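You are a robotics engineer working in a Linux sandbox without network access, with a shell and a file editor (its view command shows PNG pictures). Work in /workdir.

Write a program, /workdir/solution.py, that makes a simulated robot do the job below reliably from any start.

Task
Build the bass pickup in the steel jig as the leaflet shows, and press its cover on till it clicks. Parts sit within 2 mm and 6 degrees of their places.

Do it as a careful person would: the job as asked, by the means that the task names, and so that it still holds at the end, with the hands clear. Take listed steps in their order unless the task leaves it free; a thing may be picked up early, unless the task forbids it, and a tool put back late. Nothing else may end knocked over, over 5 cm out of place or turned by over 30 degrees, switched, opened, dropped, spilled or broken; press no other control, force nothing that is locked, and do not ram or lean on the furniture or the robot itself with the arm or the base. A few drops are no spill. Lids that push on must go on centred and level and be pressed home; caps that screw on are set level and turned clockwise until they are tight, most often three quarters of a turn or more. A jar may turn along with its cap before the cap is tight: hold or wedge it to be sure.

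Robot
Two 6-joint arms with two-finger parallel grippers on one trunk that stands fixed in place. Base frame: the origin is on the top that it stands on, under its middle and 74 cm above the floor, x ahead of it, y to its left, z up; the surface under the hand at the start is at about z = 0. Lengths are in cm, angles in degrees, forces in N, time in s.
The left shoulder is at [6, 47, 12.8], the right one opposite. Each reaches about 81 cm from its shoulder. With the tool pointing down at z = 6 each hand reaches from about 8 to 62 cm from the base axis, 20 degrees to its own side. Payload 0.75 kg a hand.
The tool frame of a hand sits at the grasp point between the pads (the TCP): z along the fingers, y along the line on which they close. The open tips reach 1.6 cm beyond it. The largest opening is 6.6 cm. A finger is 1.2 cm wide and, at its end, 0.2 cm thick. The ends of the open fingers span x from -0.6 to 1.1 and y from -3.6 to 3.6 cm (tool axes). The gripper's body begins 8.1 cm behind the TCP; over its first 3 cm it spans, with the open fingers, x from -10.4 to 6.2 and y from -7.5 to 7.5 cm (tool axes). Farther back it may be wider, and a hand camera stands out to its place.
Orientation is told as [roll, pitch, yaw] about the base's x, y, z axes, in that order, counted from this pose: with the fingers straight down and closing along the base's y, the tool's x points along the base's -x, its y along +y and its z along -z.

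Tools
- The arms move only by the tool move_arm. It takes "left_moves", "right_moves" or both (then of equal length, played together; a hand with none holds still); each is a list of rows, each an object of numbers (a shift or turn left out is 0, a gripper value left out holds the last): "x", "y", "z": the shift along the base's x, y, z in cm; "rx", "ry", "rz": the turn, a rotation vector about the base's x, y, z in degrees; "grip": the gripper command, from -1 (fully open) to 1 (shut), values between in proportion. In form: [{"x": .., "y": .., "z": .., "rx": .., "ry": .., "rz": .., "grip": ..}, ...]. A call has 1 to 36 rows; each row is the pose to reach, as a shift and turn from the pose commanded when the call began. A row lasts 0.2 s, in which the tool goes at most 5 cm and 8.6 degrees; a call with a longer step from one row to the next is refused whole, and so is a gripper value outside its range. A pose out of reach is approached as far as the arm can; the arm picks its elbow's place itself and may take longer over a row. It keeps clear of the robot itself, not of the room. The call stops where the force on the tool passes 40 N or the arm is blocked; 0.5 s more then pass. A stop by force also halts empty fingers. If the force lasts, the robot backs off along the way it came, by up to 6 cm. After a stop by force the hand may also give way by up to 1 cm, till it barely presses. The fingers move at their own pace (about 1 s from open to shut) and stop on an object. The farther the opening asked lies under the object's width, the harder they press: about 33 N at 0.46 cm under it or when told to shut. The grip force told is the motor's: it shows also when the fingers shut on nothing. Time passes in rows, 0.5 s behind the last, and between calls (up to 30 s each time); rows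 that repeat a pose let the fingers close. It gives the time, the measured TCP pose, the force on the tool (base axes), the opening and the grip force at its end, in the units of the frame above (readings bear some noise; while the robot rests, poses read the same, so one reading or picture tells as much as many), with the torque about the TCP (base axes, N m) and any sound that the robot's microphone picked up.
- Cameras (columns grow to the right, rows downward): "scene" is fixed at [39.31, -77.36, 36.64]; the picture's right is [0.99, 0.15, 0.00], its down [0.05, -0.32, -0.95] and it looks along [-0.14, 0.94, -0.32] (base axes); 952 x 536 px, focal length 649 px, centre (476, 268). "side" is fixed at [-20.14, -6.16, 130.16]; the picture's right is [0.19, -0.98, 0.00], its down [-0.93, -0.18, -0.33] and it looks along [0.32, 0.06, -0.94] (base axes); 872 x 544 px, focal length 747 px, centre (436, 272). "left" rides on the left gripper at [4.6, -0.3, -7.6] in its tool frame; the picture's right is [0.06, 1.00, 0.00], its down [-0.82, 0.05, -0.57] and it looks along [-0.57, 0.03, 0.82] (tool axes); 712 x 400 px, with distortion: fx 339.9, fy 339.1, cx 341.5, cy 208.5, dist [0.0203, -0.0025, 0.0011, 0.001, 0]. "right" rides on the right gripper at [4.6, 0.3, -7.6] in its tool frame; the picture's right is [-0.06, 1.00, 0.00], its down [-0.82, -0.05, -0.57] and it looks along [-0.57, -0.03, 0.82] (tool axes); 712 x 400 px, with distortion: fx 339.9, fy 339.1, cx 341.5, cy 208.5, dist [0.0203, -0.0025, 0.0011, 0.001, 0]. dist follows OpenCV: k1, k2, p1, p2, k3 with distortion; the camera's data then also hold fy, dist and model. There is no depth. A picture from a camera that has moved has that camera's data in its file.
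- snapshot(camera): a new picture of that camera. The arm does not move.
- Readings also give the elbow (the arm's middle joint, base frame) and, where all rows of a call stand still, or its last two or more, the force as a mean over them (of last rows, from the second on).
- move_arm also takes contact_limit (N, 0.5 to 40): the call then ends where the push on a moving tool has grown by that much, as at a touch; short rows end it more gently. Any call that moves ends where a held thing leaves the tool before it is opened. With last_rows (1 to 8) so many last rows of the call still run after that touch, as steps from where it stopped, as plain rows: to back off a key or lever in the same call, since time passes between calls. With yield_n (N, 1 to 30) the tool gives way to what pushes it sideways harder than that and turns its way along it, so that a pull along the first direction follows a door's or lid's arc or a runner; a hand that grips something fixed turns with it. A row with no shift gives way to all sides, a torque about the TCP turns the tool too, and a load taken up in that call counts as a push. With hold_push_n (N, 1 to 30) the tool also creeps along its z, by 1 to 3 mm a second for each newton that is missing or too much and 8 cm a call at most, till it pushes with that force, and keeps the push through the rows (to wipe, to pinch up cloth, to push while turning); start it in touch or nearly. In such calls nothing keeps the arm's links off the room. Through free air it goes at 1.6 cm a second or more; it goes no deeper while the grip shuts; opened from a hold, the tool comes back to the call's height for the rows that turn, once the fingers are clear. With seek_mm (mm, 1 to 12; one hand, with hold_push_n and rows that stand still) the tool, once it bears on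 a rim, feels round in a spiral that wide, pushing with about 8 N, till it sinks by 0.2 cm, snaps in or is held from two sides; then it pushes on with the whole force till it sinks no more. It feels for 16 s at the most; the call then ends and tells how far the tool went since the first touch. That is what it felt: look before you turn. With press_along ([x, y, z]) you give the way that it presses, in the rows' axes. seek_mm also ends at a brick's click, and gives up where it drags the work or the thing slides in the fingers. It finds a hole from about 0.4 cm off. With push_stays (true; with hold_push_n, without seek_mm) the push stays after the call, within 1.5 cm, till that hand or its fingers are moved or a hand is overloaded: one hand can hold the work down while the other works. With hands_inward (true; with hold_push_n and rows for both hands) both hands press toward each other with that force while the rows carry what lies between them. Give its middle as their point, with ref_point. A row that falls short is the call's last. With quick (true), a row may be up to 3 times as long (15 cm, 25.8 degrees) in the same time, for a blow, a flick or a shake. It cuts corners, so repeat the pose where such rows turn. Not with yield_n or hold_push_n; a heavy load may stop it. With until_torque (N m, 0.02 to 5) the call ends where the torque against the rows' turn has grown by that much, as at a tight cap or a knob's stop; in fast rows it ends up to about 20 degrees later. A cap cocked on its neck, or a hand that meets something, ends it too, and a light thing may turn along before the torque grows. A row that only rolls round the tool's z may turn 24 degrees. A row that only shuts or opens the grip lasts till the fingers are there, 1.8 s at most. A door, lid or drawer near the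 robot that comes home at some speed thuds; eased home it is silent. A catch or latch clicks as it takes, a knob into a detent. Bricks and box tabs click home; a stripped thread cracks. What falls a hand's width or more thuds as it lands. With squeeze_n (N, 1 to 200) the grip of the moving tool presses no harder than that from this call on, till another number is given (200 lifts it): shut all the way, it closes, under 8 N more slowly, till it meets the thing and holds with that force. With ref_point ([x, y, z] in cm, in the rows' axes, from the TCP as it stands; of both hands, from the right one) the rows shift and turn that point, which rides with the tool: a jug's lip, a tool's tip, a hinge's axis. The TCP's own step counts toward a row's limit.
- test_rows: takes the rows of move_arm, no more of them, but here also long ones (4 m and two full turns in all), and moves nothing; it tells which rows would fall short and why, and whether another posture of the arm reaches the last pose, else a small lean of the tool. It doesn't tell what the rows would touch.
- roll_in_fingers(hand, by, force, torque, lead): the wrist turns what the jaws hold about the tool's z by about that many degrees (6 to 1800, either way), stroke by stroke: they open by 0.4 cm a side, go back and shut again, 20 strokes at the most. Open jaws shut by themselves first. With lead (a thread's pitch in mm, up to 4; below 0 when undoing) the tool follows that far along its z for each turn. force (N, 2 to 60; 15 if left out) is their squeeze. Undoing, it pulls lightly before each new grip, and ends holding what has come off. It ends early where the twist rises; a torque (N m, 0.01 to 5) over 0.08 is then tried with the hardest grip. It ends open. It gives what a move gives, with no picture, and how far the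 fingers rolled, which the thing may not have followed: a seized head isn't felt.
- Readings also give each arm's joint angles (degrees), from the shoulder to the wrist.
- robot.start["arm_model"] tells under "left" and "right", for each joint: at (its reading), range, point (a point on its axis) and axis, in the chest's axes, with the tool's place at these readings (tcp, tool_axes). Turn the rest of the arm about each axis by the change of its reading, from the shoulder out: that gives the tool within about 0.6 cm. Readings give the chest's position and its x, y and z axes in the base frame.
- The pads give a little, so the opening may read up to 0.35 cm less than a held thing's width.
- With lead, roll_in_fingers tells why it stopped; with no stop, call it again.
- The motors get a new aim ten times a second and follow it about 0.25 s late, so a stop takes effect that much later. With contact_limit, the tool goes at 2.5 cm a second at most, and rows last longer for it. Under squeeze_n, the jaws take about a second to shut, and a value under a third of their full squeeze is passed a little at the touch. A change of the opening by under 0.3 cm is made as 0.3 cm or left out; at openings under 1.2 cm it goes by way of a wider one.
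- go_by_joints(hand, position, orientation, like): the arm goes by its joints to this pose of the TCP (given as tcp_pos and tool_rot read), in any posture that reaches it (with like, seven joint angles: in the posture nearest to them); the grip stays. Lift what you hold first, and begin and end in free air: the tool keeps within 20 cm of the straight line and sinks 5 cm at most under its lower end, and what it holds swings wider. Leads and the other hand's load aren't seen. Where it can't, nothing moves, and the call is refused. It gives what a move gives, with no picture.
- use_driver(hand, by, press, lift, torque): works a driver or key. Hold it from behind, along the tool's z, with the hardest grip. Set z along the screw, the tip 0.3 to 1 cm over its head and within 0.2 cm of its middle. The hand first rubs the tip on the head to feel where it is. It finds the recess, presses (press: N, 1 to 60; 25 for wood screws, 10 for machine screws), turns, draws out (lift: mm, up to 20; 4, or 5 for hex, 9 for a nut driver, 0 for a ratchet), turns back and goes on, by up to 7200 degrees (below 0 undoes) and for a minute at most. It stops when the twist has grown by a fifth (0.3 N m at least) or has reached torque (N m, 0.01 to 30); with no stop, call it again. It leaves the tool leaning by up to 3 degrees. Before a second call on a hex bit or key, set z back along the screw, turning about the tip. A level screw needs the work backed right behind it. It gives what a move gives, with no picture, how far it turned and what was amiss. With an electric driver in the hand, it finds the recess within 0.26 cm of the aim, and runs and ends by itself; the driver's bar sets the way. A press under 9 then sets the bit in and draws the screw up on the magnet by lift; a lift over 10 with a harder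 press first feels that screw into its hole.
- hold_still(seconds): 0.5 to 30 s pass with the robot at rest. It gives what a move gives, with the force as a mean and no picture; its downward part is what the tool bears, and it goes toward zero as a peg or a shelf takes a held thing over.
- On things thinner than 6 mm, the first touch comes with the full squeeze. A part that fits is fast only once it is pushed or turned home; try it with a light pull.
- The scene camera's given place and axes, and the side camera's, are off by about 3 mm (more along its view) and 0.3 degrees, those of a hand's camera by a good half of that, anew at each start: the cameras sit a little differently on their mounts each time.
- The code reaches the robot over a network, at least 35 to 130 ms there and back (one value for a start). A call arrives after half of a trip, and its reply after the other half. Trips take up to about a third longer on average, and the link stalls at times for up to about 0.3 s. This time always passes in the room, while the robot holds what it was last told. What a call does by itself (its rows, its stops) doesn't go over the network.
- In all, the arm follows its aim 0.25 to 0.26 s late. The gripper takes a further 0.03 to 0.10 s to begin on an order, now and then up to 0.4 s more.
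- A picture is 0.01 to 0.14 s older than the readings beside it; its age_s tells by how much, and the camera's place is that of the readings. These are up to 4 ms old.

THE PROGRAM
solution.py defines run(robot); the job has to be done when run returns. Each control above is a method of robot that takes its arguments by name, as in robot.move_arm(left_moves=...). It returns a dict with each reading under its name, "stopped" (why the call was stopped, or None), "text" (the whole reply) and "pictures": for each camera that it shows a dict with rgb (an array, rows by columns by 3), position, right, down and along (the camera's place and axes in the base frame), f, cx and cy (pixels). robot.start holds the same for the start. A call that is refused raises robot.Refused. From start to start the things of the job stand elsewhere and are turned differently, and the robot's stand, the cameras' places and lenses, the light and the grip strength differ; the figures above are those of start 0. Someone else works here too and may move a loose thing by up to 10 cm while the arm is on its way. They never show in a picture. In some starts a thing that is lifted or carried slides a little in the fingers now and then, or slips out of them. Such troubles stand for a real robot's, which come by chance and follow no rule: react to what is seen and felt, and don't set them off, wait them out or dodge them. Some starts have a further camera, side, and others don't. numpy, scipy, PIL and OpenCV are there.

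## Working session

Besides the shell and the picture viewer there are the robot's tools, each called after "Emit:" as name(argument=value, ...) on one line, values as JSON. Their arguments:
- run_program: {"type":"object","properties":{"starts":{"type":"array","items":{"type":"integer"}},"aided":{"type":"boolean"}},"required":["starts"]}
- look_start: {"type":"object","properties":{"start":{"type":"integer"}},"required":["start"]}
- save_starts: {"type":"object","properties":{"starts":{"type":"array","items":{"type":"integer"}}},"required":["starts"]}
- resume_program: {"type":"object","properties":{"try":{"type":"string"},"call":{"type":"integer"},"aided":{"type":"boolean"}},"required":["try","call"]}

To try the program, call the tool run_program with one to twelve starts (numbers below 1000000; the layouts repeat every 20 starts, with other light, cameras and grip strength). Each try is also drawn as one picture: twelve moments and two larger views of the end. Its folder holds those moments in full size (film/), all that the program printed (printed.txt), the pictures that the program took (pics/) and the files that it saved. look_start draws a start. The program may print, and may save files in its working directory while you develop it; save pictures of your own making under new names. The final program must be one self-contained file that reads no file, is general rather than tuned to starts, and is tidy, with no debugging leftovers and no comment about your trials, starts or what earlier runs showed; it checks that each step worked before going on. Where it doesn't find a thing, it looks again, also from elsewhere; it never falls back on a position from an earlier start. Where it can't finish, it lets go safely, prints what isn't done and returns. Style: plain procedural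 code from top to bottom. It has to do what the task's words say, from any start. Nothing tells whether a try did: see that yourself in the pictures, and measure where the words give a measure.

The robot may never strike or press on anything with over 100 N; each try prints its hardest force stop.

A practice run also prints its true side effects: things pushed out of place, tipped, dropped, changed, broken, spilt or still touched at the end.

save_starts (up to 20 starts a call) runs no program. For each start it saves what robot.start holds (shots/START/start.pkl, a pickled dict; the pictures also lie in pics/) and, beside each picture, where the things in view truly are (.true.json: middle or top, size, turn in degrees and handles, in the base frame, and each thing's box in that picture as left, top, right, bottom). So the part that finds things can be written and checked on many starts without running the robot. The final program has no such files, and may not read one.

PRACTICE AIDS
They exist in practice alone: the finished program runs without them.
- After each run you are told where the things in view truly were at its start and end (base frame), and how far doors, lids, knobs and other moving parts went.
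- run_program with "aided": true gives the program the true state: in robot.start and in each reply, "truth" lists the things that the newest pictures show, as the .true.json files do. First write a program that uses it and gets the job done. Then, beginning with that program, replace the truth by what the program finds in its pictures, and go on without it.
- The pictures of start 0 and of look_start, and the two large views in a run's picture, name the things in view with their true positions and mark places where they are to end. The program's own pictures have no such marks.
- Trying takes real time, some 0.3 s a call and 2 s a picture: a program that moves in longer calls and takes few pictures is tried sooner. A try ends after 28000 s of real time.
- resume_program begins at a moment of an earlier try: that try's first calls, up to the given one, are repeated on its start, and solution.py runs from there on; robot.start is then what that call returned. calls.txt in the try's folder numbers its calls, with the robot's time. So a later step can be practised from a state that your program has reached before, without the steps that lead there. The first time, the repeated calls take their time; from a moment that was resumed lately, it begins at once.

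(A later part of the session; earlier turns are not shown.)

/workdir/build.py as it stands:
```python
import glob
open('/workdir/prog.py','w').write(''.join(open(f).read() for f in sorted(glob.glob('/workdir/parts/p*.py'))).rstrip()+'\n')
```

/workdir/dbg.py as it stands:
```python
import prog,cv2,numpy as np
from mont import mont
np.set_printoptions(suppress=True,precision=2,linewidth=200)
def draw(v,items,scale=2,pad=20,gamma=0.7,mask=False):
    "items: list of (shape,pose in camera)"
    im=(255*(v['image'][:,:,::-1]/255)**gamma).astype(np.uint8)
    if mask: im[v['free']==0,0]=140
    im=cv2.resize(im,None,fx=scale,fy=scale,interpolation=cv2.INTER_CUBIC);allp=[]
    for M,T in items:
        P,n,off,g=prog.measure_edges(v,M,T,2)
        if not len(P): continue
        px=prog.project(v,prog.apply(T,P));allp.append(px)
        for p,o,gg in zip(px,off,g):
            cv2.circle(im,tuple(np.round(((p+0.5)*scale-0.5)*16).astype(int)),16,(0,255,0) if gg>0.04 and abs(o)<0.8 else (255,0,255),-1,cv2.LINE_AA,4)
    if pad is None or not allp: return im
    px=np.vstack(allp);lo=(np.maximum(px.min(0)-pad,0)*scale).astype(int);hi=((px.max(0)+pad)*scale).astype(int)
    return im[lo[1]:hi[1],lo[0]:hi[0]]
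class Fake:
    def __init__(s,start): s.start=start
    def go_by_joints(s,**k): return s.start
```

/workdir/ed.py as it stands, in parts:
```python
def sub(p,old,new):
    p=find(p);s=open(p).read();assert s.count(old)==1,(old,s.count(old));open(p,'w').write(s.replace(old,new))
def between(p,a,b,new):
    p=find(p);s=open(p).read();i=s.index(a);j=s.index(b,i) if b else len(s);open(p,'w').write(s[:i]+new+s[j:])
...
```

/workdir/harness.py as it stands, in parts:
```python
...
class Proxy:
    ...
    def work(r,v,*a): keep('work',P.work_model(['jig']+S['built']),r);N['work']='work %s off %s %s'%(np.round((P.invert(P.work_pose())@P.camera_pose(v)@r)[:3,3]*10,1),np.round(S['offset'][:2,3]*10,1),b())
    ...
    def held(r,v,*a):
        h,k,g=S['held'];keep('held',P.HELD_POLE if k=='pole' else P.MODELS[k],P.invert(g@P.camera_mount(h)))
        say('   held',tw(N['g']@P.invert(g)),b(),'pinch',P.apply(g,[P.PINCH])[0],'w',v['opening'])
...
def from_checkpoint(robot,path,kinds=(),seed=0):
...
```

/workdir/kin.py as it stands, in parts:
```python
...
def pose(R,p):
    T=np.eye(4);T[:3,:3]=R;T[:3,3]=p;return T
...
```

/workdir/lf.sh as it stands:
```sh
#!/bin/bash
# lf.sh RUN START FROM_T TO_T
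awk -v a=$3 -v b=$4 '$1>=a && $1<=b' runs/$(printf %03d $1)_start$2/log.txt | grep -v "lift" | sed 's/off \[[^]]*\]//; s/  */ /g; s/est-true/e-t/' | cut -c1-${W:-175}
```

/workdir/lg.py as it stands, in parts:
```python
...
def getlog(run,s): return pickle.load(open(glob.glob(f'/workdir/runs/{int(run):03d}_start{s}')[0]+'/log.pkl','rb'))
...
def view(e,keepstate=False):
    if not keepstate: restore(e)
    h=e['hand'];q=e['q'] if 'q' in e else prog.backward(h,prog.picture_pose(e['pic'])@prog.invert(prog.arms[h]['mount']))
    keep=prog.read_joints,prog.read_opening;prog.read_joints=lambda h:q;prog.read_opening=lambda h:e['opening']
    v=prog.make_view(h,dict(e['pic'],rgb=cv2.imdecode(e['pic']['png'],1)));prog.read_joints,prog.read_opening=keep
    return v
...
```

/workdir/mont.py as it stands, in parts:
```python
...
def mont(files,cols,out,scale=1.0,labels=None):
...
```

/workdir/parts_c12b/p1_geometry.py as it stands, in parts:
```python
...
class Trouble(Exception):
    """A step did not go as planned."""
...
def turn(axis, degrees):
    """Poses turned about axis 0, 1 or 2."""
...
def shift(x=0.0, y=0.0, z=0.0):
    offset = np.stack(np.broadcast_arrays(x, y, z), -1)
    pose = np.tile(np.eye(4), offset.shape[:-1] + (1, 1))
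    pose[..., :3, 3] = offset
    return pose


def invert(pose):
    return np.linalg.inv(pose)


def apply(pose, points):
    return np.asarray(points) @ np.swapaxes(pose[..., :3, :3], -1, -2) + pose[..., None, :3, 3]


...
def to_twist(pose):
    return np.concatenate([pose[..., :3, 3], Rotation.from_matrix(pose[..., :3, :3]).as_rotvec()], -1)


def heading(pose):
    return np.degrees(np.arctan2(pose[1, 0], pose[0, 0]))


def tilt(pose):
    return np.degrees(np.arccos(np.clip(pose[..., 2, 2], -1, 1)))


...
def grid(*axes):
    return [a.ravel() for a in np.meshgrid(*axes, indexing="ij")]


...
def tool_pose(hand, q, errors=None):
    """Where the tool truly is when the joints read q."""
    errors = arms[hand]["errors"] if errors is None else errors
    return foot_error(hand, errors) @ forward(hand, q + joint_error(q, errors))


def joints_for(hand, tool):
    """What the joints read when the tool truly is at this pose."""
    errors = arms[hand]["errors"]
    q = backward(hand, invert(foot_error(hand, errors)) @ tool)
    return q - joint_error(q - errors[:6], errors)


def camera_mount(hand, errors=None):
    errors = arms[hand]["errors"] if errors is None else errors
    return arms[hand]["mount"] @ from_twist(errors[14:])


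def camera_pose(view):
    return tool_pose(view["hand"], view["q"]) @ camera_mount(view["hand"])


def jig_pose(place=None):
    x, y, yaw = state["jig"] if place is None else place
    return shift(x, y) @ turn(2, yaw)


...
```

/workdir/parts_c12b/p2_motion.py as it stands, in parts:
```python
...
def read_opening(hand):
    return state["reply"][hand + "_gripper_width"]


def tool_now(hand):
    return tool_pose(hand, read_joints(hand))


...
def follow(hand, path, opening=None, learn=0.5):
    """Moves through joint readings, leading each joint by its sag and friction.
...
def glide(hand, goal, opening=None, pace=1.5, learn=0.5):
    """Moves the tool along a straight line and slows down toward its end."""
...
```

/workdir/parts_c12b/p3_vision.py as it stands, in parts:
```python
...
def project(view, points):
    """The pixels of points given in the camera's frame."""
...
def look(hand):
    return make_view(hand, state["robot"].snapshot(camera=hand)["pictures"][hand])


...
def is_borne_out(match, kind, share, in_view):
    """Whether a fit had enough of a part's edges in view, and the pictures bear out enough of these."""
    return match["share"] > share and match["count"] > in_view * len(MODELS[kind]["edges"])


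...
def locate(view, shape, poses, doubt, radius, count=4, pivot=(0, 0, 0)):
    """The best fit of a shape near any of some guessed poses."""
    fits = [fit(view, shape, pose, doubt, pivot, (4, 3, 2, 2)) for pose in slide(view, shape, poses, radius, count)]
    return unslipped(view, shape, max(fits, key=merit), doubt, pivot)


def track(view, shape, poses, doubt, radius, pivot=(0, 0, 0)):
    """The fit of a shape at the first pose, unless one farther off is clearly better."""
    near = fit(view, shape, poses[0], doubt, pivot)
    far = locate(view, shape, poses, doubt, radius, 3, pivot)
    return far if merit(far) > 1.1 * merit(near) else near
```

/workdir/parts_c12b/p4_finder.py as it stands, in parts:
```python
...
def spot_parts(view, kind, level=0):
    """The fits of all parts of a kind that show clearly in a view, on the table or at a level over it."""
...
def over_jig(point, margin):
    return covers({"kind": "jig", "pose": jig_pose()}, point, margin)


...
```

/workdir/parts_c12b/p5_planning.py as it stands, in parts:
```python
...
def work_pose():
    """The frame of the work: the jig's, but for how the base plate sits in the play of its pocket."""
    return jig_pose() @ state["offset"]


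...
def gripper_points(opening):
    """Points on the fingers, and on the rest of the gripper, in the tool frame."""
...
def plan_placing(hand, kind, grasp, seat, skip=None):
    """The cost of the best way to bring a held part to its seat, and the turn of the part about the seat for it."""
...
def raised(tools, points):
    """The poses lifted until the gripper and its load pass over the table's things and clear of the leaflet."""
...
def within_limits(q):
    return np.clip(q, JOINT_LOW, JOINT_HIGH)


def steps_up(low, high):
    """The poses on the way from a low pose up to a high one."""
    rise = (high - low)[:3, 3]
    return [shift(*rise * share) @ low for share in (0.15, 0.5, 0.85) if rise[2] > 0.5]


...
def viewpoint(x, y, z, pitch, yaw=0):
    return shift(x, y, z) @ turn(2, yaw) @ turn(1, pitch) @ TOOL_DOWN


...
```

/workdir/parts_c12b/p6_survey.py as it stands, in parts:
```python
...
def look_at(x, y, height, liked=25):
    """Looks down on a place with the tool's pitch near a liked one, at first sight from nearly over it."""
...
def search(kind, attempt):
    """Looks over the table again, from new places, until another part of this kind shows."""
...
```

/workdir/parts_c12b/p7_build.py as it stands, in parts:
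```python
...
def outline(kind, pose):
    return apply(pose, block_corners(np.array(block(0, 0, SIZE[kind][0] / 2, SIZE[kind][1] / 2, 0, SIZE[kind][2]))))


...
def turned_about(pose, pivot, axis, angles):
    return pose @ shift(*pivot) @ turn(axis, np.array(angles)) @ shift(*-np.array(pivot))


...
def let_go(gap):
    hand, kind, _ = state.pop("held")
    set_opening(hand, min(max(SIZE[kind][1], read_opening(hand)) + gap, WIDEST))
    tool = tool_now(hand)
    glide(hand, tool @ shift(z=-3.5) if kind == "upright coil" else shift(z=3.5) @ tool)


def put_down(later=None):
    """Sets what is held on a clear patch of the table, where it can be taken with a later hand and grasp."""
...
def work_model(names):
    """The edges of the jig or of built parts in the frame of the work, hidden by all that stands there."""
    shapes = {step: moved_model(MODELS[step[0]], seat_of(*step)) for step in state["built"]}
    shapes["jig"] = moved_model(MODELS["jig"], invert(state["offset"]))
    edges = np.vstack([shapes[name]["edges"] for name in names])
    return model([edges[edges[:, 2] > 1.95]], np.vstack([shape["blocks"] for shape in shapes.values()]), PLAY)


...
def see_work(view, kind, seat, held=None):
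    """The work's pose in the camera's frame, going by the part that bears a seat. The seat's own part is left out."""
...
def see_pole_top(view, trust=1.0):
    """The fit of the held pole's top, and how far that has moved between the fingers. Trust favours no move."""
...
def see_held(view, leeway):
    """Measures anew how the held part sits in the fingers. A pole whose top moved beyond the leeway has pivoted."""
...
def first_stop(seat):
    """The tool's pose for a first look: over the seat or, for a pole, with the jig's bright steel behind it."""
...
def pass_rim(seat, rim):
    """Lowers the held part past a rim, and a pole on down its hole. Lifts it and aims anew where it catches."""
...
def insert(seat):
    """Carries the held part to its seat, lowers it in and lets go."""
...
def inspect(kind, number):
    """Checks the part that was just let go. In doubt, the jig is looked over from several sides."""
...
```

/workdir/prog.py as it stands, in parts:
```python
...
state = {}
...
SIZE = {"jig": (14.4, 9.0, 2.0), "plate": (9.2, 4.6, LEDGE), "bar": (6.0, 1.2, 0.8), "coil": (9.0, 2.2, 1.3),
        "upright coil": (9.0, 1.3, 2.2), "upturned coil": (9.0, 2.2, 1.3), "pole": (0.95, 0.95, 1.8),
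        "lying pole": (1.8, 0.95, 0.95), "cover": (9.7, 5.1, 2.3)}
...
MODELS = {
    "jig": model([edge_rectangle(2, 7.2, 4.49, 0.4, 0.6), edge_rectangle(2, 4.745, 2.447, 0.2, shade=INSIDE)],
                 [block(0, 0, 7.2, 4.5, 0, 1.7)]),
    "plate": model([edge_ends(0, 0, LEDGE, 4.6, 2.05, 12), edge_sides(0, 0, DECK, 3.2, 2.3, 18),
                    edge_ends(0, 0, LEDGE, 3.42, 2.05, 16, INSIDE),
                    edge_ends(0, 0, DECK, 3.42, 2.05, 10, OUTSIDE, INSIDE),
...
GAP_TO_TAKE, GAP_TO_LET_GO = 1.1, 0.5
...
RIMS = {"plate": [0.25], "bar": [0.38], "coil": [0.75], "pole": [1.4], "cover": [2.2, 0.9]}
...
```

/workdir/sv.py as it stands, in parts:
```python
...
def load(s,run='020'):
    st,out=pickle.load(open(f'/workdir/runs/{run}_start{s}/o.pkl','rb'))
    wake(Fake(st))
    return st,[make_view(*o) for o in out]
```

```bash
cd /workdir; cat > t74.py <<'E'
import glob,re,numpy as np
rows=[]
for f in sorted(glob.glob('runs/04[0-9]*/log.txt')+glob.glob('runs/05[0-6]*/log.txt')):
    for l in open(f):
        m=re.search(r'work \[([^\]]*)\] off \[[^\]]*\] sh ([\d.]+)/(\d+)',l)
        if m:
            v=np.array(m[1].split(),float);rows.append((np.hypot(*v[:2]),abs(v[2]),float(m[2]),int(m[3]),f[5:-8],l[:14]))
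a=np.array([r[:4] for r in rows if not r[4].endswith(('143','151'))]);print(len(a))
for i,n in enumerate(['side','z','share','count']): print(n,np.percentile(a[:,i],[0,0.1,1,50,90,99,99.9,100]).round(2))
for r in sorted([r for r in rows if not r[4].endswith(('143','151'))],key=lambda r:-r[0])[:12]: print(r)
for r in sorted([r for r in rows if not r[4].endswith(('143','151'))],key=lambda r:r[2])[:12]: print(r)
E
python3 t74.py
cat > t75.py <<'E'
from lg import *
import time
P=prog
np.set_printoptions(suppress=True,precision=2,linewidth=200)
ims=[]
for run,s,k in ((56,143,133),(56,151,126)):
    e=getlog(run,s)[k];v=view(e);hand,kind,grasp=P.state['held']
    pinch=P.apply(grasp,[P.PINCH])[0];ex=P.invert(grasp@P.camera_mount(hand))
    for g in (range(-14,15,7),range(-63,64,7)):
        t=time.time();g=sorted(g,key=abs)
        m=P.track(v,P.MODELS[kind],P.turned_about(ex,pinch,1,g),[0.25,0.05,0.15,0.05,0.06,0.03],20,pinch)
        ng=P.invert(P.camera_mount(hand)@m['pose'])
        print(s,m['share'],m['count'],np.degrees(P.to_twist(P.invert(ex)@m['pose'])[3:]),P.apply(ng,[P.PINCH])[0],time.time()-t)
    ims.append(draw(v,[(P.MODELS[kind],m['pose'])],scale=1,pad=None))
mont(ims,2,'/workdir/tmp/v.png',1,[0,1])
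E
python3 t75.py
```

```text
4361
side [0.   0.   0.   0.42 0.98 2.64 4.05 6.42]
z [0.   0.   0.   0.4  0.9  1.64 2.5  3.1 ]
share [0.46 0.54 0.6  0.83 0.97 1.   1.   1.  ]
count [ 12.    25.36  34.   138.   234.   270.4  292.64 405.  ]
(np.float64(6.419501538281613), np.float64(0.0), 0.46, 93, '042_start1', ' 800 #456 v143')
(np.float64(4.4), np.float64(0.5), 0.9, 54, '051_start53', ' 189 #98 v35  ')
(np.float64(4.294182110716777), np.float64(0.6), 0.71, 48, '056_start146', ' 862 #465 v143')
(np.float64(4.2485291572496005), np.float64(0.1), 0.71, 49, '056_start146', ' 859 #462 v142')
(np.float64(4.1012193308819755), np.float64(0.1), 0.97, 61, '042_start1', ' 687 #392 v126')
(np.float64(3.9698866482558417), np.float64(0.9), 0.9, 185, '056_start146', ' 613 #338 v111')
(np.float64(3.5846896657869842), np.float64(0.2), 0.82, 181, '056_start146', ' 516 #282 v94 ')
(np.float64(3.5114099732158874), np.float64(0.7), 0.91, 154, '056_start146', ' 554 #302 v100')
(np.float64(3.4985711369071804), np.float64(0.3), 0.78, 170, '056_start146', ' 484 #266 v89 ')
(np.float64(3.4985711369071804), np.float64(0.0), 0.72, 172, '056_start146', ' 519 #284 v95 ')
(np.float64(3.4885527085024814), np.float64(0.4), 0.86, 136, '056_start146', ' 563 #310 v103')
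(np.float64(3.4828149534536), np.float64(0.2), 0.75, 235, '056_start146', ' 699 #386 v125')
(np.float64(6.419501538281613), np.float64(0.0), 0.46, 93, '042_start1', ' 800 #456 v143')
(np.float64(0.7071067811865476), np.float64(1.6), 0.5, 231, '047_start111', ' 516 #272 v90 ')
(np.float64(0.7810249675906654), np.float64(0.0), 0.52, 145, '041_start77', ' 426 #212 v70 ')
(np.float64(1.70293863659264), np.float64(0.2), 0.52, 178, '047_start107', ' 523 #288 v95 ')
(np.float64(1.70293863659264), np.float64(0.5), 0.54, 231, '047_start107', ' 526 #290 v96 ')
(np.float64(0.2), np.float64(0.3), 0.54, 226, '047_start111', ' 521 #275 v91 ')
(np.float64(0.3605551275463989), np.float64(0.3), 0.54, 228, '056_start149', ' 609 #333 v106')
(np.float64(0.3605551275463989), np.float64(0.1), 0.55, 214, '041_start68', ' 528 #286 v94 ')
(np.float64(0.5), np.float64(0.0), 0.55, 232, '056_start149', ' 648 #355 v112')
(np.float64(0.565685424949238), np.float64(0.5), 0.56, 209, '041_start77', ' 472 #235 v77 ')
(np.float64(0.3605551275463989), np.float64(0.2), 0.56, 211, '047_start111', ' 562 #299 v99 ')
(np.float64(0.41231056256176607), np.float64(0.2), 0.56, 212, '048_start118', ' 554 #282 v86 ')
143 0.2141827018987276 167 [-0.25 14.16  0.72] [-3.31 -0.44  1.19] 0.24930834770202637
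143 0.32265607676271235 165 [-0.69 42.91 -0.22] [-2.82  0.22  2.08] 0.09947872161865234
151 0.9096385542168675 166 [ 1.33 17.53 -0.97] [-3.23  0.01  1.69] 0.24650168418884277
151 0.891566265060241 166 [ 1.26 17.84 -0.94] [-3.22  0.01  1.66] 0.10446691513061523
```

View /workdir/tmp/v.png

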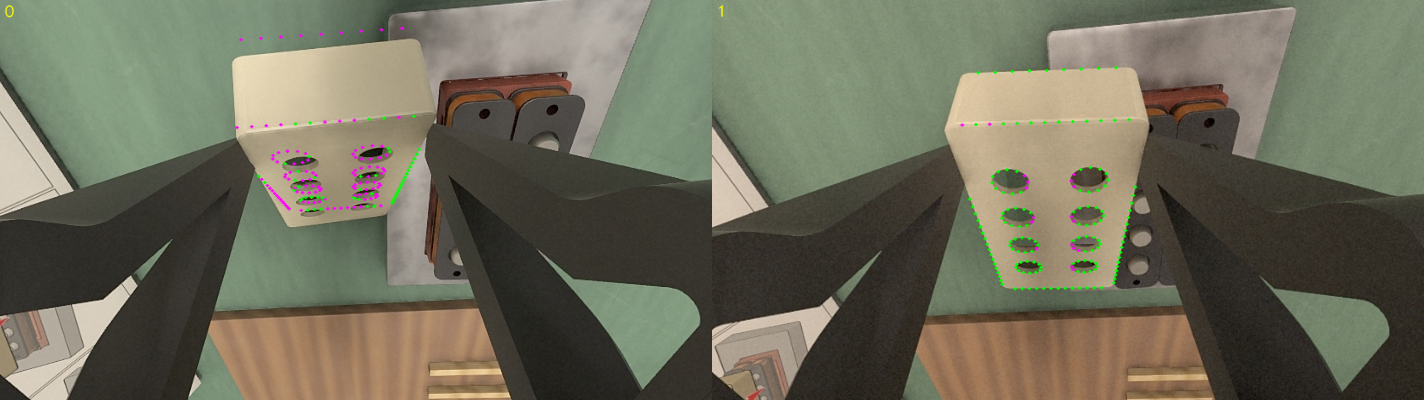

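```bash
cd /workdir; cat > t75.py <<'E'
from lg import *
import time
P=prog
np.set_printoptions(suppress=True,precision=2,linewidth=200)
ims=[]
for run,s,k in ((56,143,133),(56,151,126)):
    e=getlog(run,s)[k];v=view(e);hand,kind,grasp=P.state['held']
    pinch=P.apply(grasp,[P.PINCH])[0];ex=P.invert(grasp@P.camera_mount(hand))
    for g,r,c,d in ((range(-63,64,7),20,3,[0.4,0.05,0.4,0.05,0.15,0.03]),(range(-63,64,7),30,8,[0.4,0.05,0.4,0.05,0.15,0.03]),(range(-70,71,5),30,8,[0.5,0.05,0.5,0.05,0.15,0.03]),(range(-70,71,10),30,8,[0.5,0.05,0.5,0.05,0.15,0.03])):
        t=time.time();g=sorted(g,key=abs)
        m=P.locate(v,P.MODELS[kind],P.turned_about(ex,pinch,1,g),d,r,c,pinch)
        ng=P.invert(P.camera_mount(hand)@m['pose'])
        print(s,m['share'],m['count'],np.degrees(P.to_twist(P.invert(ex)@m['pose'])[3:]),P.apply(ng,[P.PINCH])[0],time.time()-t)
    ims.append(draw(v,[(P.MODELS[kind],m['pose'])],scale=1,pad=None))
mont(ims,2,'/workdir/tmp/v.png',1,[0,1])
E
python3 t75.py
```

```text
143 0.35579383554981975 164 [-0.23 43.3  -0.41] [-2.37  0.27  2.  ] 0.2803504467010498
143 0.35579383554981975 164 [-0.23 43.3  -0.41] [-2.37  0.27  2.  ] 0.1847214698791504
143 0.7347143845643825 167 [-5.59 38.08 -0.55] [-3.41  0.13  2.19] 0.22532415390014648
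143 0.7347143845643825 167 [-5.59 38.08 -0.55] [-3.41  0.13  2.19] 0.1369791030883789
151 0.8855421686746988 166 [ 1.25 17.74 -0.95] [-3.23  0.01  1.67] 0.23826336860656738
151 0.8855421686746988 166 [ 1.25 17.74 -0.95] [-3.23  0.01  1.67] 0.17516684532165527
151 0.9216867469879518 166 [ 1.28 17.59 -0.96] [-3.23  0.01  1.68] 0.2258620262145996
151 0.9216867469879518 166 [ 1.28 17.59 -0.96] [-3.23  0.01  1.68] 0.14125752449035645
```

```bash
cd /workdir; cp -r parts parts_c13; cat > tmp/e.py <<'E'
import sys;sys.path.insert(0,'/workdir')
from ed import *
between(5,'def travel(hand, goal','def viewpoint(','''def route(hand, goal, opening=None, load=None):
    """The joint readings that lift the tool, take it across and lower it to a pose."""
    points = np.vstack(gripper_points(max(opening or 0, read_opening(hand))) + (() if load is None else (load,)))
    start = tool_now(hand)
    ends = within_limits(joints_for(hand, raised(np.array([start, goal]), points)))
    length = np.linalg.norm(to_twist(invert(start) @ goal)[:3])
    count = int(max(length / 3.8, abs(ends[1] - ends[0]).max() / 6)) + 2
    across = raised(tool_pose(hand, np.linspace(*ends, count + 1)), points)
    poses = [*steps_up(start, across[0]), *across, *steps_up(goal, across[-1])[::-1], goal]
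    return within_limits(joints_for(hand, np.array(poses)))


def travel(hand, goal, opening=None, load=None):
    follow(hand, route(hand, goal, opening, load), opening, learn=0.3)


''')
E
cat ed.py
```

```text
def sub(p,old,new):
    p=find(p);s=open(p).read();assert s.count(old)==1,(old,s.count(old));open(p,'w').write(s.replace(old,new))
def between(p,a,b,new):
    p=find(p);s=open(p).read();i=s.index(a);j=s.index(b,i) if b else len(s);open(p,'w').write(s[:i]+new+s[j:])
def find(n):
    import glob;return glob.glob(f'/workdir/parts/p{n}_*.py')[0]
```

```bash
cd /workdir; cat >> tmp/e.py <<'E'
sub(7,'''    """Measures anew how the held part sits in the fingers. A pole whose top moved beyond the leeway has pivoted."""
''','''    """Measures anew how the held part sits in the fingers. A pole whose top moved beyond the leeway has pivoted."""
''')
between(7,'''    else:
        match = track(view, MODELS[kind], turned_about(expected, pinch, 1, (0, -7''','def release_height','''    else:
        match = track(view, MODELS[kind], turned_about(expected, pinch, 1, (0, -7, 7, -14, 14)),
                      [0.25, 0.05, 0.15, 0.05, 0.06, 0.03], 20, pinch)
        if match["share"] < 0.5:
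            match = max(match, locate(view, MODELS[kind], turned_about(expected, pinch, 1, range(-45, 46, 5)),
                                      [0.5, 0.1, 0.5, 0.1, 0.15, 0.05], 30, 8, pinch), key=merit)
    if match["share"] > 0.45 or kind != "pole":
        state["held"] = hand, kind, invert(mount @ match["pose"])
    if match["share"] <= 0.45:
        raise Trouble("the %s cannot be made out in the fingers" % kind)
    if kind != "pole" and tilt(invert(expected) @ match["pose"]) > 9:
        raise Trouble("the %s has swung round in the fingers" % kind)


def look_at_held(leeway=None):
    """Takes a view of the held part and checks how it is held. A pole is measured only if a leeway is given."""
    hand, kind, _ = state["held"]
    view = look(hand)
    if not holds(hand, kind):
        raise Trouble("the %s slipped out of the fingers" % kind)
    if kind != "pole" or leeway:
        see_held(view, leeway)
    return view


def take_aim(seat, leeway=None):
    """Looks at the held part and its seat. Returns the seat's pose and the part's miss, sideways and upward.

    Without a leeway, a pole's miss is endless if it has moved in the fingers.
    """
    view = look_at_held(leeway)
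    hand, kind, grasp = state["held"]
    part = invert(grasp @ camera_mount(hand))
    aim = see_work(view, kind, seat, part) @ seat
    miss = to_twist(invert(aim) @ part)
    sideways = np.hypot(*miss[:2]) + abs(miss[5]) * max(SIZE[kind][0] - 1, 0) / 2
    if kind == "pole" and not leeway and abs(see_pole_top(view, 1.25)[1]) > 0.08:
        sideways = np.inf
    return camera_pose(view) @ aim, sideways, miss[2]


''')
between(7,'def insert(seat):','def inspect(','''def bring_near(goal):
    """Carries a long part up to the jig and looks at it there, since one that has swung down would strike the work."""
    hand = state["held"][0]
    path = route(hand, goal, load=held_outline())
    near = [any(over_jig(corner, 2) for corner in corners) for corners in apply(tool_pose(hand, path), held_outline())]
    follow(hand, path[:max(np.argmax(near), 4)], learn=0.3)
    look_at_held()


def insert(seat):
    """Carries the held part to its seat, lowers it in and lets go."""
    hand, kind, grasp = state["held"]
    seat = seat @ plan_placing(hand, kind, grasp, work_pose() @ seat)[1]
    if kind != "pole":
        bring_near(first_stop(seat))
    travel(hand, first_stop(seat), load=held_outline())
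    for rim in RIMS[kind]:
        pass_rim(seat, rim)
    let_go(GAP_TO_LET_GO)


''')
sub(7,'def holds(hand, kind):','''def held_outline():
    """The corners of the held part in the tool frame."""
    _, kind, grasp = state["held"]
    return outline(kind, invert(grasp))


def holds(hand, kind):''')
sub(7,"load=outline(kind, invert(grasp)))\n    glide(hand, shift(z=-0.05)","load=held_outline())\n    glide(hand, shift(z=-0.05)")
sub(7,'''    if whole["share"] < 0.35 or whole["count"] < 15:
''','''    if whole["share"] < 0.35 or whole["count"] < 15 or np.linalg.norm((whole["pose"] - expected)[:3, 3]) > 1:
''')
sub(7,'def review_poles():','''def follow_jig(view):
    """Notes the jig's new place if a view shows that it has been pushed aside."""
    for match in sorted(spot_parts(view, "jig"), key=merit)[-1:]:
        pose = camera_pose(view) @ match["pose"]
        place = np.array([*pose[:2, 3], state["jig"][2] + (heading(pose) - state["jig"][2] + 90) % 180 - 90])
        if 0.6 < np.linalg.norm((place - state["jig"]) * [1, 1, 0.1]) < 10 and abs(pose[2, 3]) < 1 and tilt(pose) < 5:
            state["jig"] = place


def look_at_jig(aside, height, liked=25):
    views = look_at(state["jig"][0], state["jig"][1] + aside, height, liked)
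    for view in views:
        follow_jig(view)
    return views


def review_poles():''')
sub(7,'views = look_at(state["jig"][0], state["jig"][1] + aside, 11)','views = look_at_jig(aside, 11)')
sub(7,'for view in look_at(state["jig"][0], state["jig"][1] + aside, 14, liked)]','for view in look_at_jig(aside, 14, liked)]')
sub(7,'''    """After some trouble: puts down what is still held, or looks for what was lost."""''','''    """After some trouble: puts down what is still held and checks the jig's place, or looks for what was lost."""''')
sub(7,'''            put_down()
        else:
            place''','''            put_down()
            look_at_jig(0, 16)
        else:
            place''')
E
python3 tmp/e.py && python3 build.py; cat > t76.py <<'E'
from lg import *
import time,glob
P=prog
np.set_printoptions(suppress=True,precision=2,linewidth=200)
n=0;miss=0;D=[]
for d in sorted(glob.glob('runs/04[78]_*')+glob.glob('runs/05[0-6]_*')):
    try: L=pickle.load(open(d+'/log.pkl','rb'))
    except: continue
    for k,e in enumerate(L):
        if e['by']!='look_at' or 'jig' not in e['state'][0]: continue
        v=view(e);px=P.project(v,P.apply(P.invert(P.camera_pose(v))@P.jig_pose(),[[0,0,2]]))[0]
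        if not(60<px[0]<650 and 20<px[1]<380): continue
        before=P.state['jig'].copy();ms=P.spot_parts(v,'jig');n+=1
        if not ms: miss+=1;print('miss',d[5:],k,px.round(),len(P.state['built']));continue
        m=max(ms,key=P.merit);t=P.to_twist(P.invert(P.jig_pose())@P.camera_pose(v)@m['pose']);D.append([np.hypot(*t[:2]),abs(t[2]),m['share']])
        P.follow_jig(v)
        if abs(P.state['jig']-before).max()>0: print('MOVED',d[5:],k,before,P.state['jig'],m['share'])
print(n,miss,np.percentile(D,[0,10,50,90,99,100],axis=0))
E
timeout 570 python3 t76.py | tail -70
```

```text
miss 048_start116 95 [89. 99.] 4
miss 048_start117 130 [388. 204.] 13
miss 048_start118 50 [388. 232.] 4
miss 048_start118 53 [253. 288.] 4
miss 048_start118 54 [ 73. 284.] 4
miss 048_start118 125 [562. 155.] 13
miss 048_start119 122 [384. 206.] 13
miss 048_start134 129 [371. 212.] 13
miss 051_start43 46 [395. 198.] 3
miss 051_start43 49 [475.  84.] 3
miss 051_start44 46 [395. 192.] 3
miss 051_start44 49 [255.  44.] 3
miss 052_start114 2 [398. 200.] 13
miss 052_start114 3 [268. 197.] 13
miss 052_start114 4 [327. 255.] 13
miss 052_start114 5 [477. 290.] 13
miss 052_start114 6 [343. 182.] 13
miss 053_start114 2 [396. 201.] 13
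miss 053_start114 3 [271. 196.] 13
miss 053_start114 4 [330. 254.] 13
miss 053_start114 5 [457. 276.] 13
miss 053_start114 6 [322. 186.] 13
miss 054_start114 2 [396. 199.] 13
miss 054_start114 3 [272. 196.] 13
miss 054_start114 4 [330. 254.] 13
miss 054_start114 5 [383. 195.] 13
miss 054_start114 6 [207. 187.] 13
miss 055_start114 2 [401. 198.] 13
miss 055_start114 4 [330. 255.] 13
miss 055_start114 5 [529.  96.] 13
miss 056_start143 130 [381. 202.] 13
miss 056_start146 40 [382. 229.] 1
miss 056_start146 138 [382. 202.] 13
miss 056_start147 72 [536. 244.] 6
miss 056_start147 132 [378. 283.] 13
miss 056_start148 122 [376. 278.] 13
miss 056_start149 116 [388. 207.] 13
miss 056_start151 130 [408. 152.] 13
miss 056_start151 131 [356. 245.] 13
miss 056_start151 132 [353. 241.] 13
MOVED 056_start151 133 [30.17  2.72 89.46] [27.59  3.52 89.  ] 0.8877453023479098
miss 056_start151 134 [409. 340.] 13
miss 056_start151 135 [399. 161.] 13
miss 056_start151 136 [353. 251.] 13
miss 056_start151 137 [350. 246.] 13
MOVED 056_start151 139 [30.17  2.72 89.46] [28.32  3.45 88.65] 0.7316401826647612
miss 056_start151 147 [491. 151.] 13
miss 056_start151 148 [370. 222.] 13
miss 056_start151 151 [164. 217.] 13
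MOVED 056_start151 159 [30.17  2.72 89.46] [27.52  3.46 88.86] 0.8738738738738738
miss 056_start151 160 [267. 194.] 13
miss 056_start151 161 [329. 256.] 13
miss 056_start151 162 [582. 333.] 13
miss 056_start151 163 [591. 160.] 13
MOVED 056_start151 172 [30.17  2.72 89.46] [27.47  3.51 89.08] 0.8783973045091131
miss 056_start151 173 [416. 343.] 13
miss 056_start151 179 [404. 154.] 13
miss 056_start151 180 [356. 254.] 13
miss 056_start151 181 [351. 247.] 13
MOVED 056_start151 182 [30.17  2.72 89.46] [27.53  3.55 89.08] 0.8380938223784878
miss 056_start151 183 [408. 344.] 13
miss 056_start151 184 [402. 160.] 13
miss 056_start151 185 [353. 252.] 13
miss 056_start151 186 [349. 244.] 13
156 100 [[0.01 0.   0.71]
 [0.02 0.01 0.72]
 [0.05 0.04 0.82]
 [0.15 0.1  0.96]
 [2.79 0.25 0.99]
 [2.82 0.28 1.  ]]
```

```bash
cd /workdir; cat > tmp/e.py <<'E'
import sys;sys.path.insert(0,'/workdir')
from ed import *
between(7,'def follow_jig(view):','def look_at_jig(','''def follow_jig(view):
    """Notes the jig's new place if a view shows that it has been pushed aside."""
    x, y, yaw = grid([0, -3, 3], [0, -3, 3], [0, -5, 5, -10, 10, -16, 16])
    guesses = invert(camera_pose(view)) @ work_pose() @ shift(x, y) @ turn(2, yaw)
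    match = track(view, work_model(["jig"] + state["built"]), guesses, [1, 1, 0.2, 0.01, 0.01, 0.1], 36)
    pose = camera_pose(view) @ match["pose"] @ invert(state["offset"])
    if is_borne_out(match, "jig", 0.6, 0.5) and np.linalg.norm((pose - jig_pose())[:2] * [5, 5, 0, 1]) > 0.5:
        state["jig"] = np.array([*pose[:2, 3], heading(pose)])


''')
E
python3 tmp/e.py && python3 build.py; cat > t76.py <<'E'
from lg import *
import time,glob
P=prog
np.set_printoptions(suppress=True,precision=2,linewidth=200)
n=0;D=[];real=P.track;M={}
def tr(*a): M['m']=real(*a);return M['m']
P.track=tr
print(len(P.MODELS['jig']['edges']))
for d in sorted(glob.glob('runs/04[78]_*')+glob.glob('runs/05[0-6]_*')):
    try: L=pickle.load(open(d+'/log.pkl','rb'))
    except: continue
    for k,e in enumerate(L):
        if e['by']!='look_at' or 'jig' not in e['state'][0]: continue
        v=view(e);px=P.project(v,P.apply(P.invert(P.camera_pose(v))@P.jig_pose(),[[0,0,2]]))[0]
        if not(200<px[0]<500 and 100<px[1]<320): continue
        before=P.state['jig'].copy();W=P.work_pose();t0=time.time();P.follow_jig(v);m=M['m']
        t=P.to_twist(P.invert(W)@P.camera_pose(v)@m['pose']);D.append([np.hypot(*t[:2]),abs(t[2]),m['share'],m['count'],time.time()-t0])
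        if abs(P.state['jig']-before).max()>0 or m['share']<0.6 or D[-1][0]>0.3: print('MOVED'*int(abs(P.state['jig']-before).max()>0),d[5:],k,t[:3],P.state['jig'],round(m['share'],2),m['count'])
print(len(D),np.percentile(D,[0,10,50,90,99,100],axis=0))
E
timeout 570 python3 t76.py | tail -70
```

```text
154
 052_start114 5 [ 0.08  0.02 -0.02] [29.79 13.04 90.28] 0.39 248
 053_start114 2 [ 0.03  0.01 -0.05] [29.79 13.04 90.28] 0.53 468
 053_start114 5 [-0.01  0.02 -0.  ] [29.79 13.04 90.28] 0.37 355
 053_start114 6 [-0.02 -0.02 -0.03] [29.79 13.04 90.28] 0.58 556
 054_start114 2 [ 0.03  0.02 -0.03] [29.79 13.04 90.28] 0.36 470
 054_start114 3 [-2.58  0.03 -0.04] [29.79 13.04 90.28] 0.39 309
 054_start114 4 [-0.01  0.06  0.07] [29.79 13.04 90.28] 0.35 559
 054_start114 5 [-0.    0.01 -0.04] [29.79 13.04 90.28] 0.32 544
 054_start114 6 [-0.04 -0.   -0.08] [29.79 13.04 90.28] 0.49 224
 056_start146 138 [-0.3  -0.15 -0.  ] [15.24 -2.06 89.54] 0.87 509
 056_start151 130 [0.78 2.67 0.04] [30.17  2.72 89.46] 0.3 534
 056_start151 131 [0.7  2.67 0.01] [30.17  2.72 89.46] 0.28 534
 056_start151 132 [ 0.69  2.68 -0.01] [30.17  2.72 89.46] 0.3 536
 056_start151 135 [0.8  2.7  0.04] [30.17  2.72 89.46] 0.32 539
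 056_start151 136 [0.56 2.89 0.31] [30.17  2.72 89.46] 0.28 536
 056_start151 137 [ 0.65  2.62 -0.08] [30.17  2.72 89.46] 0.29 540
 056_start151 147 [ 0.75  3.03 -1.03] [30.17  2.72 89.46] 0.21 427
 056_start151 148 [ 0.75  2.67 -0.02] [30.17  2.72 89.46] 0.34 546
 056_start151 159 [0.73 2.7  0.08] [30.17  2.72 89.46] 0.34 452
 056_start151 160 [ 0.74  2.65 -0.09] [30.17  2.72 89.46] 0.26 453
 056_start151 161 [1.15 2.99 0.46] [30.17  2.72 89.46] 0.33 576
 056_start151 172 [0.75 2.73 0.04] [30.17  2.72 89.46] 0.29 566
 056_start151 179 [0.79 2.7  0.04] [30.17  2.72 89.46] 0.31 533
 056_start151 180 [0.77 2.7  0.08] [30.17  2.72 89.46] 0.31 533
 056_start151 181 [ 0.68  2.64 -0.03] [30.17  2.72 89.46] 0.29 540
 056_start151 184 [0.77 2.73 0.03] [30.17  2.72 89.46] 0.31 539
 056_start151 185 [0.69 2.67 0.01] [30.17  2.72 89.46] 0.29 538
 056_start151 186 [ 0.71  2.67 -0.01] [30.17  2.72 89.46] 0.32 536
120 [[  0.     0.     0.21 182.     1.36]
 [  0.01   0.01   0.31 356.9    1.78]
 [  0.04   0.03   0.77 487.5    2.14]
 [  2.76   0.08   0.89 553.3    2.47]
 [  3.09   0.43   0.94 574.1    2.68]
 [  3.2    1.03   0.94 578.     2.7 ]]
```

```bash
cd /workdir; python3 - <<'E'
from ed import *
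sub(7,'match = track(view, work_model(["jig"] + state["built"]), guesses','match = track(view, work_model(["jig"]), guesses')
E
python3 build.py; timeout 570 python3 t76.py | tail -70
```

```text
154
 052_start114 5 [0.07 0.02 0.  ] [29.79 13.04 90.28] 0.37 58
 053_start114 5 [-0.01 -0.02  0.  ] [29.79 13.04 90.28] 0.57 67
 056_start146 138 [-0.29 -0.16 -0.01] [15.24 -2.06 89.54] 0.99 89
MOVED 056_start151 130 [0.78 2.66 0.04] [27.52  3.54 89.04] 0.84 99
MOVED 056_start151 131 [0.72 2.68 0.03] [27.5   3.48 88.97] 0.8 90
MOVED 056_start151 132 [0.69 2.68 0.  ] [27.5   3.45 88.87] 0.84 93
MOVED 056_start151 135 [0.8  2.7  0.04] [27.49  3.56 89.04] 0.82 103
MOVED 056_start151 136 [0.7  2.68 0.02] [27.51  3.46 88.94] 0.83 92
MOVED 056_start151 137 [0.72 2.67 0.02] [27.51  3.47 88.89] 0.82 94
 056_start151 147 [ 0.97  2.56 -0.75] [30.17  2.72 89.46] 0.71 64
MOVED 056_start151 148 [ 0.75  2.67 -0.01] [27.51  3.51 88.91] 0.82 97
MOVED 056_start151 159 [ 0.75  2.67 -0.02] [27.51  3.5  89.02] 0.9 94
MOVED 056_start151 160 [ 0.73  2.67 -0.01] [27.52  3.48 88.93] 0.8 82
MOVED 056_start151 161 [0.7  2.64 0.04] [27.55  3.45 88.99] 0.84 119
MOVED 056_start151 172 [0.75 2.71 0.02] [27.47  3.51 89.13] 0.86 101
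MOVED 056_start151 179 [0.79 2.69 0.03] [27.5   3.54 89.1 ] 0.85 99
MOVED 056_start151 180 [0.75 2.69 0.05] [27.5   3.51 88.99] 0.81 91
MOVED 056_start151 181 [0.73 2.67 0.03] [27.52  3.49 88.98] 0.82 93
MOVED 056_start151 184 [0.77 2.72 0.01] [27.47  3.53 89.17] 0.83 104
MOVED 056_start151 185 [0.71 2.68 0.04] [27.5   3.47 88.97] 0.82 92
MOVED 056_start151 186 [0.73 2.68 0.03] [27.5   3.49 88.98] 0.85 94
120 [[  0.     0.     0.37  58.     0.48]
 [  0.01   0.     0.8   88.     0.55]
 [  0.04   0.02   0.98  97.     0.61]
 [  2.77   0.07   1.   119.     0.66]
 [  2.81   0.11   1.   127.81   0.72]
 [  2.82   0.75   1.   129.     0.74]]
```

```bash
cd /workdir; cat > t77.py <<'E'
import glob,re,numpy as np
R={}
for f in sorted(glob.glob('runs/04[4-9]*/log.txt')+glob.glob('runs/05[0-6]*/log.txt')):
    k=None
    for l in open(f):
        m=re.search(r'PART (\w+)',l)
        if m:k=m[1]
        m=re.search(r'held mm \[[^\]]*\] deg \[([^\]]*)\] sh ([\d.]+)/(\d+)',l)
        if m and k!='pole':
            v=np.array(m[1].split(),float);R.setdefault(k,[]).append((np.hypot(*v[:2]),float(m[2])))
            if np.hypot(*v[:2])>5 or float(m[2])<0.56: print(f[5:-8],k,l[:100].strip())
for k,v in R.items(): print(k,len(v),np.percentile(v,[0,1,50,99,100],axis=0).T.round(2).tolist())
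E
python3 t77.py
```

```text
047_start106 bar 243 #130 v45    held mm [ 0.4 -0.1 -1.2] deg [ 0.3 -6.   0.3] sh 1.00/35 pinch [-0.03 -0.    0.46]
048_start115 bar 250 #124 v41    held mm [-0.9 -0.   0.2] deg [ 0.3 -5.6 -0.4] sh 0.91/35 pinch [0.26 0.   0.34] w 1
048_start115 bar 252 #126 v42    held mm [1.7 0.1 0.3] deg [-0.3  5.5 -0.1] sh 0.97/39 pinch [ 0.06 -0.01  0.32] w 1
050_start41 bar 194 #98 v34    held mm [1.2 0.1 1. ] deg [-0.  -7.2  0.4] sh 0.97/35 pinch [-0.09 -0.01  0.31] w 1.
055_start114 cover 814 #40 v9    held mm [ 0.1 -1.5  0.6] deg [-5.1 -0.  -0.3] sh 0.86/167 pinch [-3.16  0.04  1.12] w
056_start151 cover 764 #396 v126    held mm [ -5.9  -0.  -11.7] deg [ 1.3 17.5 -1. ] sh 0.91/166 pinch [-3.23  0.01  1
coil 337 [[0.0, 0.0, 0.5, 3.43, 4.32], [0.56, 0.59, 0.88, 0.97, 0.99]]
plate 153 [[0.0, 0.0, 0.14, 2.01, 4.39], [0.79, 0.79, 0.92, 0.99, 0.99]]
bar 370 [[0.0, 0.0, 0.51, 3.98, 7.2], [0.78, 0.87, 1.0, 1.0, 1.0]]
cover 298 [[0.0, 0.0, 0.1, 2.36, 17.55], [0.73, 0.77, 0.84, 0.94, 0.95]]
```

```bash
cd /workdir; python3 - <<'E'
from ed import *
sub(7,'''    if kind != "pole" and tilt(invert(expected) @ match["pose"]) > 9:''','''    if kind != "pole" and np.linalg.norm(outline(kind, match["pose"]) - outline(kind, expected), axis=1).max() > 1.1:''')
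E
python3 build.py; awk 'length>120' prog.py; cat > solution.py <<'E'
import sys;sys.path.insert(0,'/workdir')
import harness
def run(robot): harness.from_checkpoint(robot,'/workdir/runs/056_start143/ck_417.pkl')
E
```

```text
(no output)
```

Emit:
resume_program(try="056_start143", call=417, aided=true)

```text
start 143: the program ran to its end; ended at 839 s after 39 calls; force stops 0; side effects: none; picture: runs/058_start143/film.png
truly, at the start (base frame, cm): base plate middle [32.5, 32.3, 1.7], turned 58.0 degrees; ferrite bar middle [12.2, 23.5, 2.0], turned -90.0 degrees; wound coil middle [20.2, 23.5, 1.6], turned -90.0 degrees; ferrite bar middle [16.8, 23.5, 2.0], turned -90.0 degrees; wound coil middle [25.0, 23.5, 1.6], turned -90.0 degrees; pole piece middle [25.9, -10.9, 1.8], turned 54.0 degrees; pole piece middle [3.4, -21.8, 0.9], turned -176.0 degrees; pole piece middle [8.8, -18.9, 0.9], turned -172.0 degrees; pole piece middle [2.3, -28.8, 0.9], turned 8.0 degrees; pole piece middle [22.3, -24.7, 1.8], turned -62.0 degrees; pole piece middle [27.9, -7.2, 0.5], turned -1.0 degrees; pole piece middle [11.6, -9.5, 1.8], turned 22.0 degrees; pole piece middle [27.2, -25.1, 1.8], turned -106.0 degrees; pickup cover middle [33.6, -25.6, 1.8], turned 89.0 degrees; leaflet middle [47.5, 3.0, 13.3], turned -90.0 degrees; steel pickup jig middle [20.0, 3.0, 1.0], turned -90.0 degrees
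truly, at the end (base frame, cm): base plate middle [20.0, 3.0, 2.6], turned 90.0 degrees; wound coil middle [18.9, 3.0, 3.5], turned -90.0 degrees; wound coil middle [21.1, 3.0, 3.5], turned -90.0 degrees; pole piece middle [18.8, 0.3, 3.7], turned 60.0 degrees; pole piece middle [21.1, 2.1, 3.7], turned 94.0 degrees; pole piece middle [18.8, 3.9, 3.7], turned 107.0 degrees; pole piece middle [21.1, 3.9, 3.7], turned -94.0 degrees; pole piece middle [18.8, 5.7, 3.7], turned -137.0 degrees; pole piece middle [21.1, 5.7, 3.7], turned -29.0 degrees; pole piece middle [18.8, 2.1, 3.7], turned 87.0 degrees; pole piece middle [21.1, 0.3, 3.7], turned 162.0 degrees; pickup cover middle [20.0, 3.0, 3.2], turned 90.0 degrees; coil board middle [22.0, 23.5, 0.8], turned -90.0 degrees; pole board middle [23.2, -16.7, 0.7], turned -91.0 degrees; steel pickup jig middle [20.0, 3.0, 1.0], turned -90.0 degrees
CLICKED
end t 839.2 real 70 built 14 calls 39 pics 11
```

```bash
cd /workdir; W=200 ./lf.sh 58 143 0 9999 | head -60; cat > solution.py <<'E'
import sys;sys.path.insert(0,'/workdir')
import harness
def run(robot): harness.from_checkpoint(robot,'/workdir/runs/056_start151/ck_386.pkl')
E
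```

```text
 765 #0 v-1 PART cover 0
 772 #3 v0 again 0.04 cover [ 33.03 -25.89 1.99] sh 0.98/177 | e-t [-0.6 -0.3 0.2] tilt 7/7
 776 #5 v1 again 0.02 cover [ 33.03 -25.91 1.98] sh 0.84/177 | e-t [-0.6 -0.3 0.2] tilt 7/7
 782 #9 v1 settle mm [-0.3 -0.7 -0.5] [-0.1 0. -0.1]
 784 #10 v1 picked right w 5.01 pinch [-3.13 0. 1.44] axis [ 0. 0. -1.] q [ 30. 7. 121. 9. 52. -66.]
 788 #12 v2 held mm [-0.2 -0.2 0.2] deg [-0.5 0.1 0. ] sh 0.79/167 pinch [-3.11 0.01 1.42] w 5.01
 791 #14 v3 held mm [ 0. 0.1 -0. ] deg [0. 0. 0.] sh 0.80/167 pinch [-3.11 0. 1.42] w 5.01
 791 #14 v3 aim side 0.28 h 3.22 work [ 0.4 -0.2 -0.3] sh 1.00/26 | e-t [-0.4 -0. 0.1] tilt 0/0 F [-3.7, -13.5, -3.3]
 793 #16 v4 held mm [ 0. -0. -0.] deg [-0. -0. 0.] sh 0.82/167 pinch [-3.11 0. 1.42] w 5.01
 793 #16 v4 aim side 0.08 h 2.54 work [ 0.3 -0.1 0. ] sh 1.00/48 | e-t [-0.4 -0.1 0.2] tilt 0/0 F [-0.2, -1.0, 3.2]
 796 #18 v5 held mm [-0. 0. 0.] deg [ 0. 0. -0.] sh 0.82/167 pinch [-3.11 0. 1.42] w 5.01
 796 #18 v5 aim side 0.06 h 1.69 work [ 0.3 -0.3 0.1] sh 0.98/46 | e-t [-0.4 -0.1 0.2] tilt 0/0 F [1.1, 4.2, 5.3]
 796 #18 v5 lowered True 1.65
 796 #19 v6 held mm [ 0. 0. -0.] deg [ 0. -0. 0.] sh 0.81/167 pinch [-3.11 0. 1.42] w 5.01
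 796 #19 v6 aim side 0.06 h 1.67 work [ 0.5 -0.3 0.3] sh 1.00/47 | e-t [-0.4 -0.1 0.2] tilt 0/0 F [1.1, 4.2, 5.3]
 798 #21 v7 held mm [-0. -0. -0.] deg [-0. 0.1 -0. ] sh 0.81/167 pinch [-3.11 0. 1.42] w 5.01
 798 #21 v7 aim side 0.06 h 1.42 work [ 0.4 -0.1 0.1] sh 0.98/47 | e-t [-0.4 -0.1 0.2] tilt 0/0 F [1.2, 1.4, 4.4]
 801 #23 v8 held mm [ 0.1 -0. -0.1] deg [ 0. -0.1 0. ] sh 0.78/167 pinch [-3.12 0. 1.43] w 5.01
 801 #23 v8 aim side 0.05 h 0.36 work [ 0.6 -0.1 0.1] sh 0.97/35 | e-t [-0.4 -0.1 0.1] tilt 0/0 F [1.7, 1.8, 5.0]
 801 #23 v8 lowered True 0.35
 807 #27 v9 seated cover mm [-0.5 -0.2 2.9] deg [-0.1 -0.1 0.2] sh 1.00/54 | e-t [-0.4 -0.2 0.1] tilt 0/0
 807 #27 v9 PART press 0
 825 #35 v10 PUSH 22 snap None [0.1, 4.7, 24.3] [2.0, 1.3, 0.1]
 832 #37 v10 clicked True
```

Emit:
resume_program(try="056_start151", call=386, aided=true)

```text
start 151: the program ran to its end; ended at 855 s after 62 calls; force stops 0; side effects: none; picture: runs/059_start151/film.png
truly, at the start (base frame, cm): base plate middle [25.8, 15.2, 1.8], turned 6.0 degrees; ferrite bar middle [22.2, 23.5, 2.0], turned -90.0 degrees; wound coil middle [29.7, 32.9, 1.3], turned -12.0 degrees; ferrite bar middle [26.8, 23.5, 2.0], turned -90.0 degrees; wound coil middle [18.8, 32.8, 1.2], turned -179.0 degrees; pole piece middle [31.1, -18.6, 1.8], turned 1.0 degrees; pole piece middle [16.7, -20.1, 0.9], turned -165.0 degrees; pole piece middle [23.3, -28.6, 0.9], turned -73.0 degrees; pole piece middle [14.7, -23.7, 0.9], turned -45.0 degrees; pole piece middle [30.6, -10.9, 1.8], turned 134.0 degrees; pole piece middle [34.8, -26.8, 0.9], turned -127.0 degrees; pole piece middle [24.5, -11.2, 1.8], turned -75.0 degrees; pole piece middle [27.1, -8.2, 0.9], turned 127.0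 degrees; pickup cover middle [41.2, -12.3, 2.1], turned -167.0 degrees; pole board middle [32.0, -17.5, 0.7], turned -90.0 degrees; coil board middle [32.0, 23.5, 0.8], turned -90.0 degrees
truly, at the end (base frame, cm): base plate middle [30.0, 3.0, 2.6], turned -90.0 degrees; ferrite bar middle [28.9, 3.0, 2.4], turned -90.0 degrees; wound coil middle [28.9, 3.1, 3.5], turned 90.0 degrees; ferrite bar middle [31.2, 3.0, 2.4], turned -90.0 degrees; wound coil middle [31.2, 3.1, 3.5], turned 90.0 degrees; pole piece middle [28.9, 0.4, 3.7], turned -91.0 degrees; pole piece middle [31.1, 5.7, 3.7], turned 103.0 degrees; pole piece middle [31.1, 2.1, 3.7], turned -132.0 degrees; pole piece middle [31.1, 4.0, 3.7], turned -137.0 degrees; pole piece middle [28.9, 2.2, 3.7], turned 42.0 degrees; pole piece middle [31.2, 0.4, 3.7], turned -120.0 degrees; pole piece middle [28.9, 4.0, 3.7], turned 180.0 degrees; pole piece middle [28.9, 5.8, 3.7], turned -36.0 degrees; pickup cover middle [30.0, 3.0, 3.2], turned -90.0 degrees; coil board middle [32.0, 23.5, 0.8], turned -90.0 degrees; pole board middle [32.0, -17.5, 0.7], turned -90.0 degrees
the cover has swung round in the fingers
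CLICKED
end t 855.0 real 106 built 14 calls 62 pics 17
```

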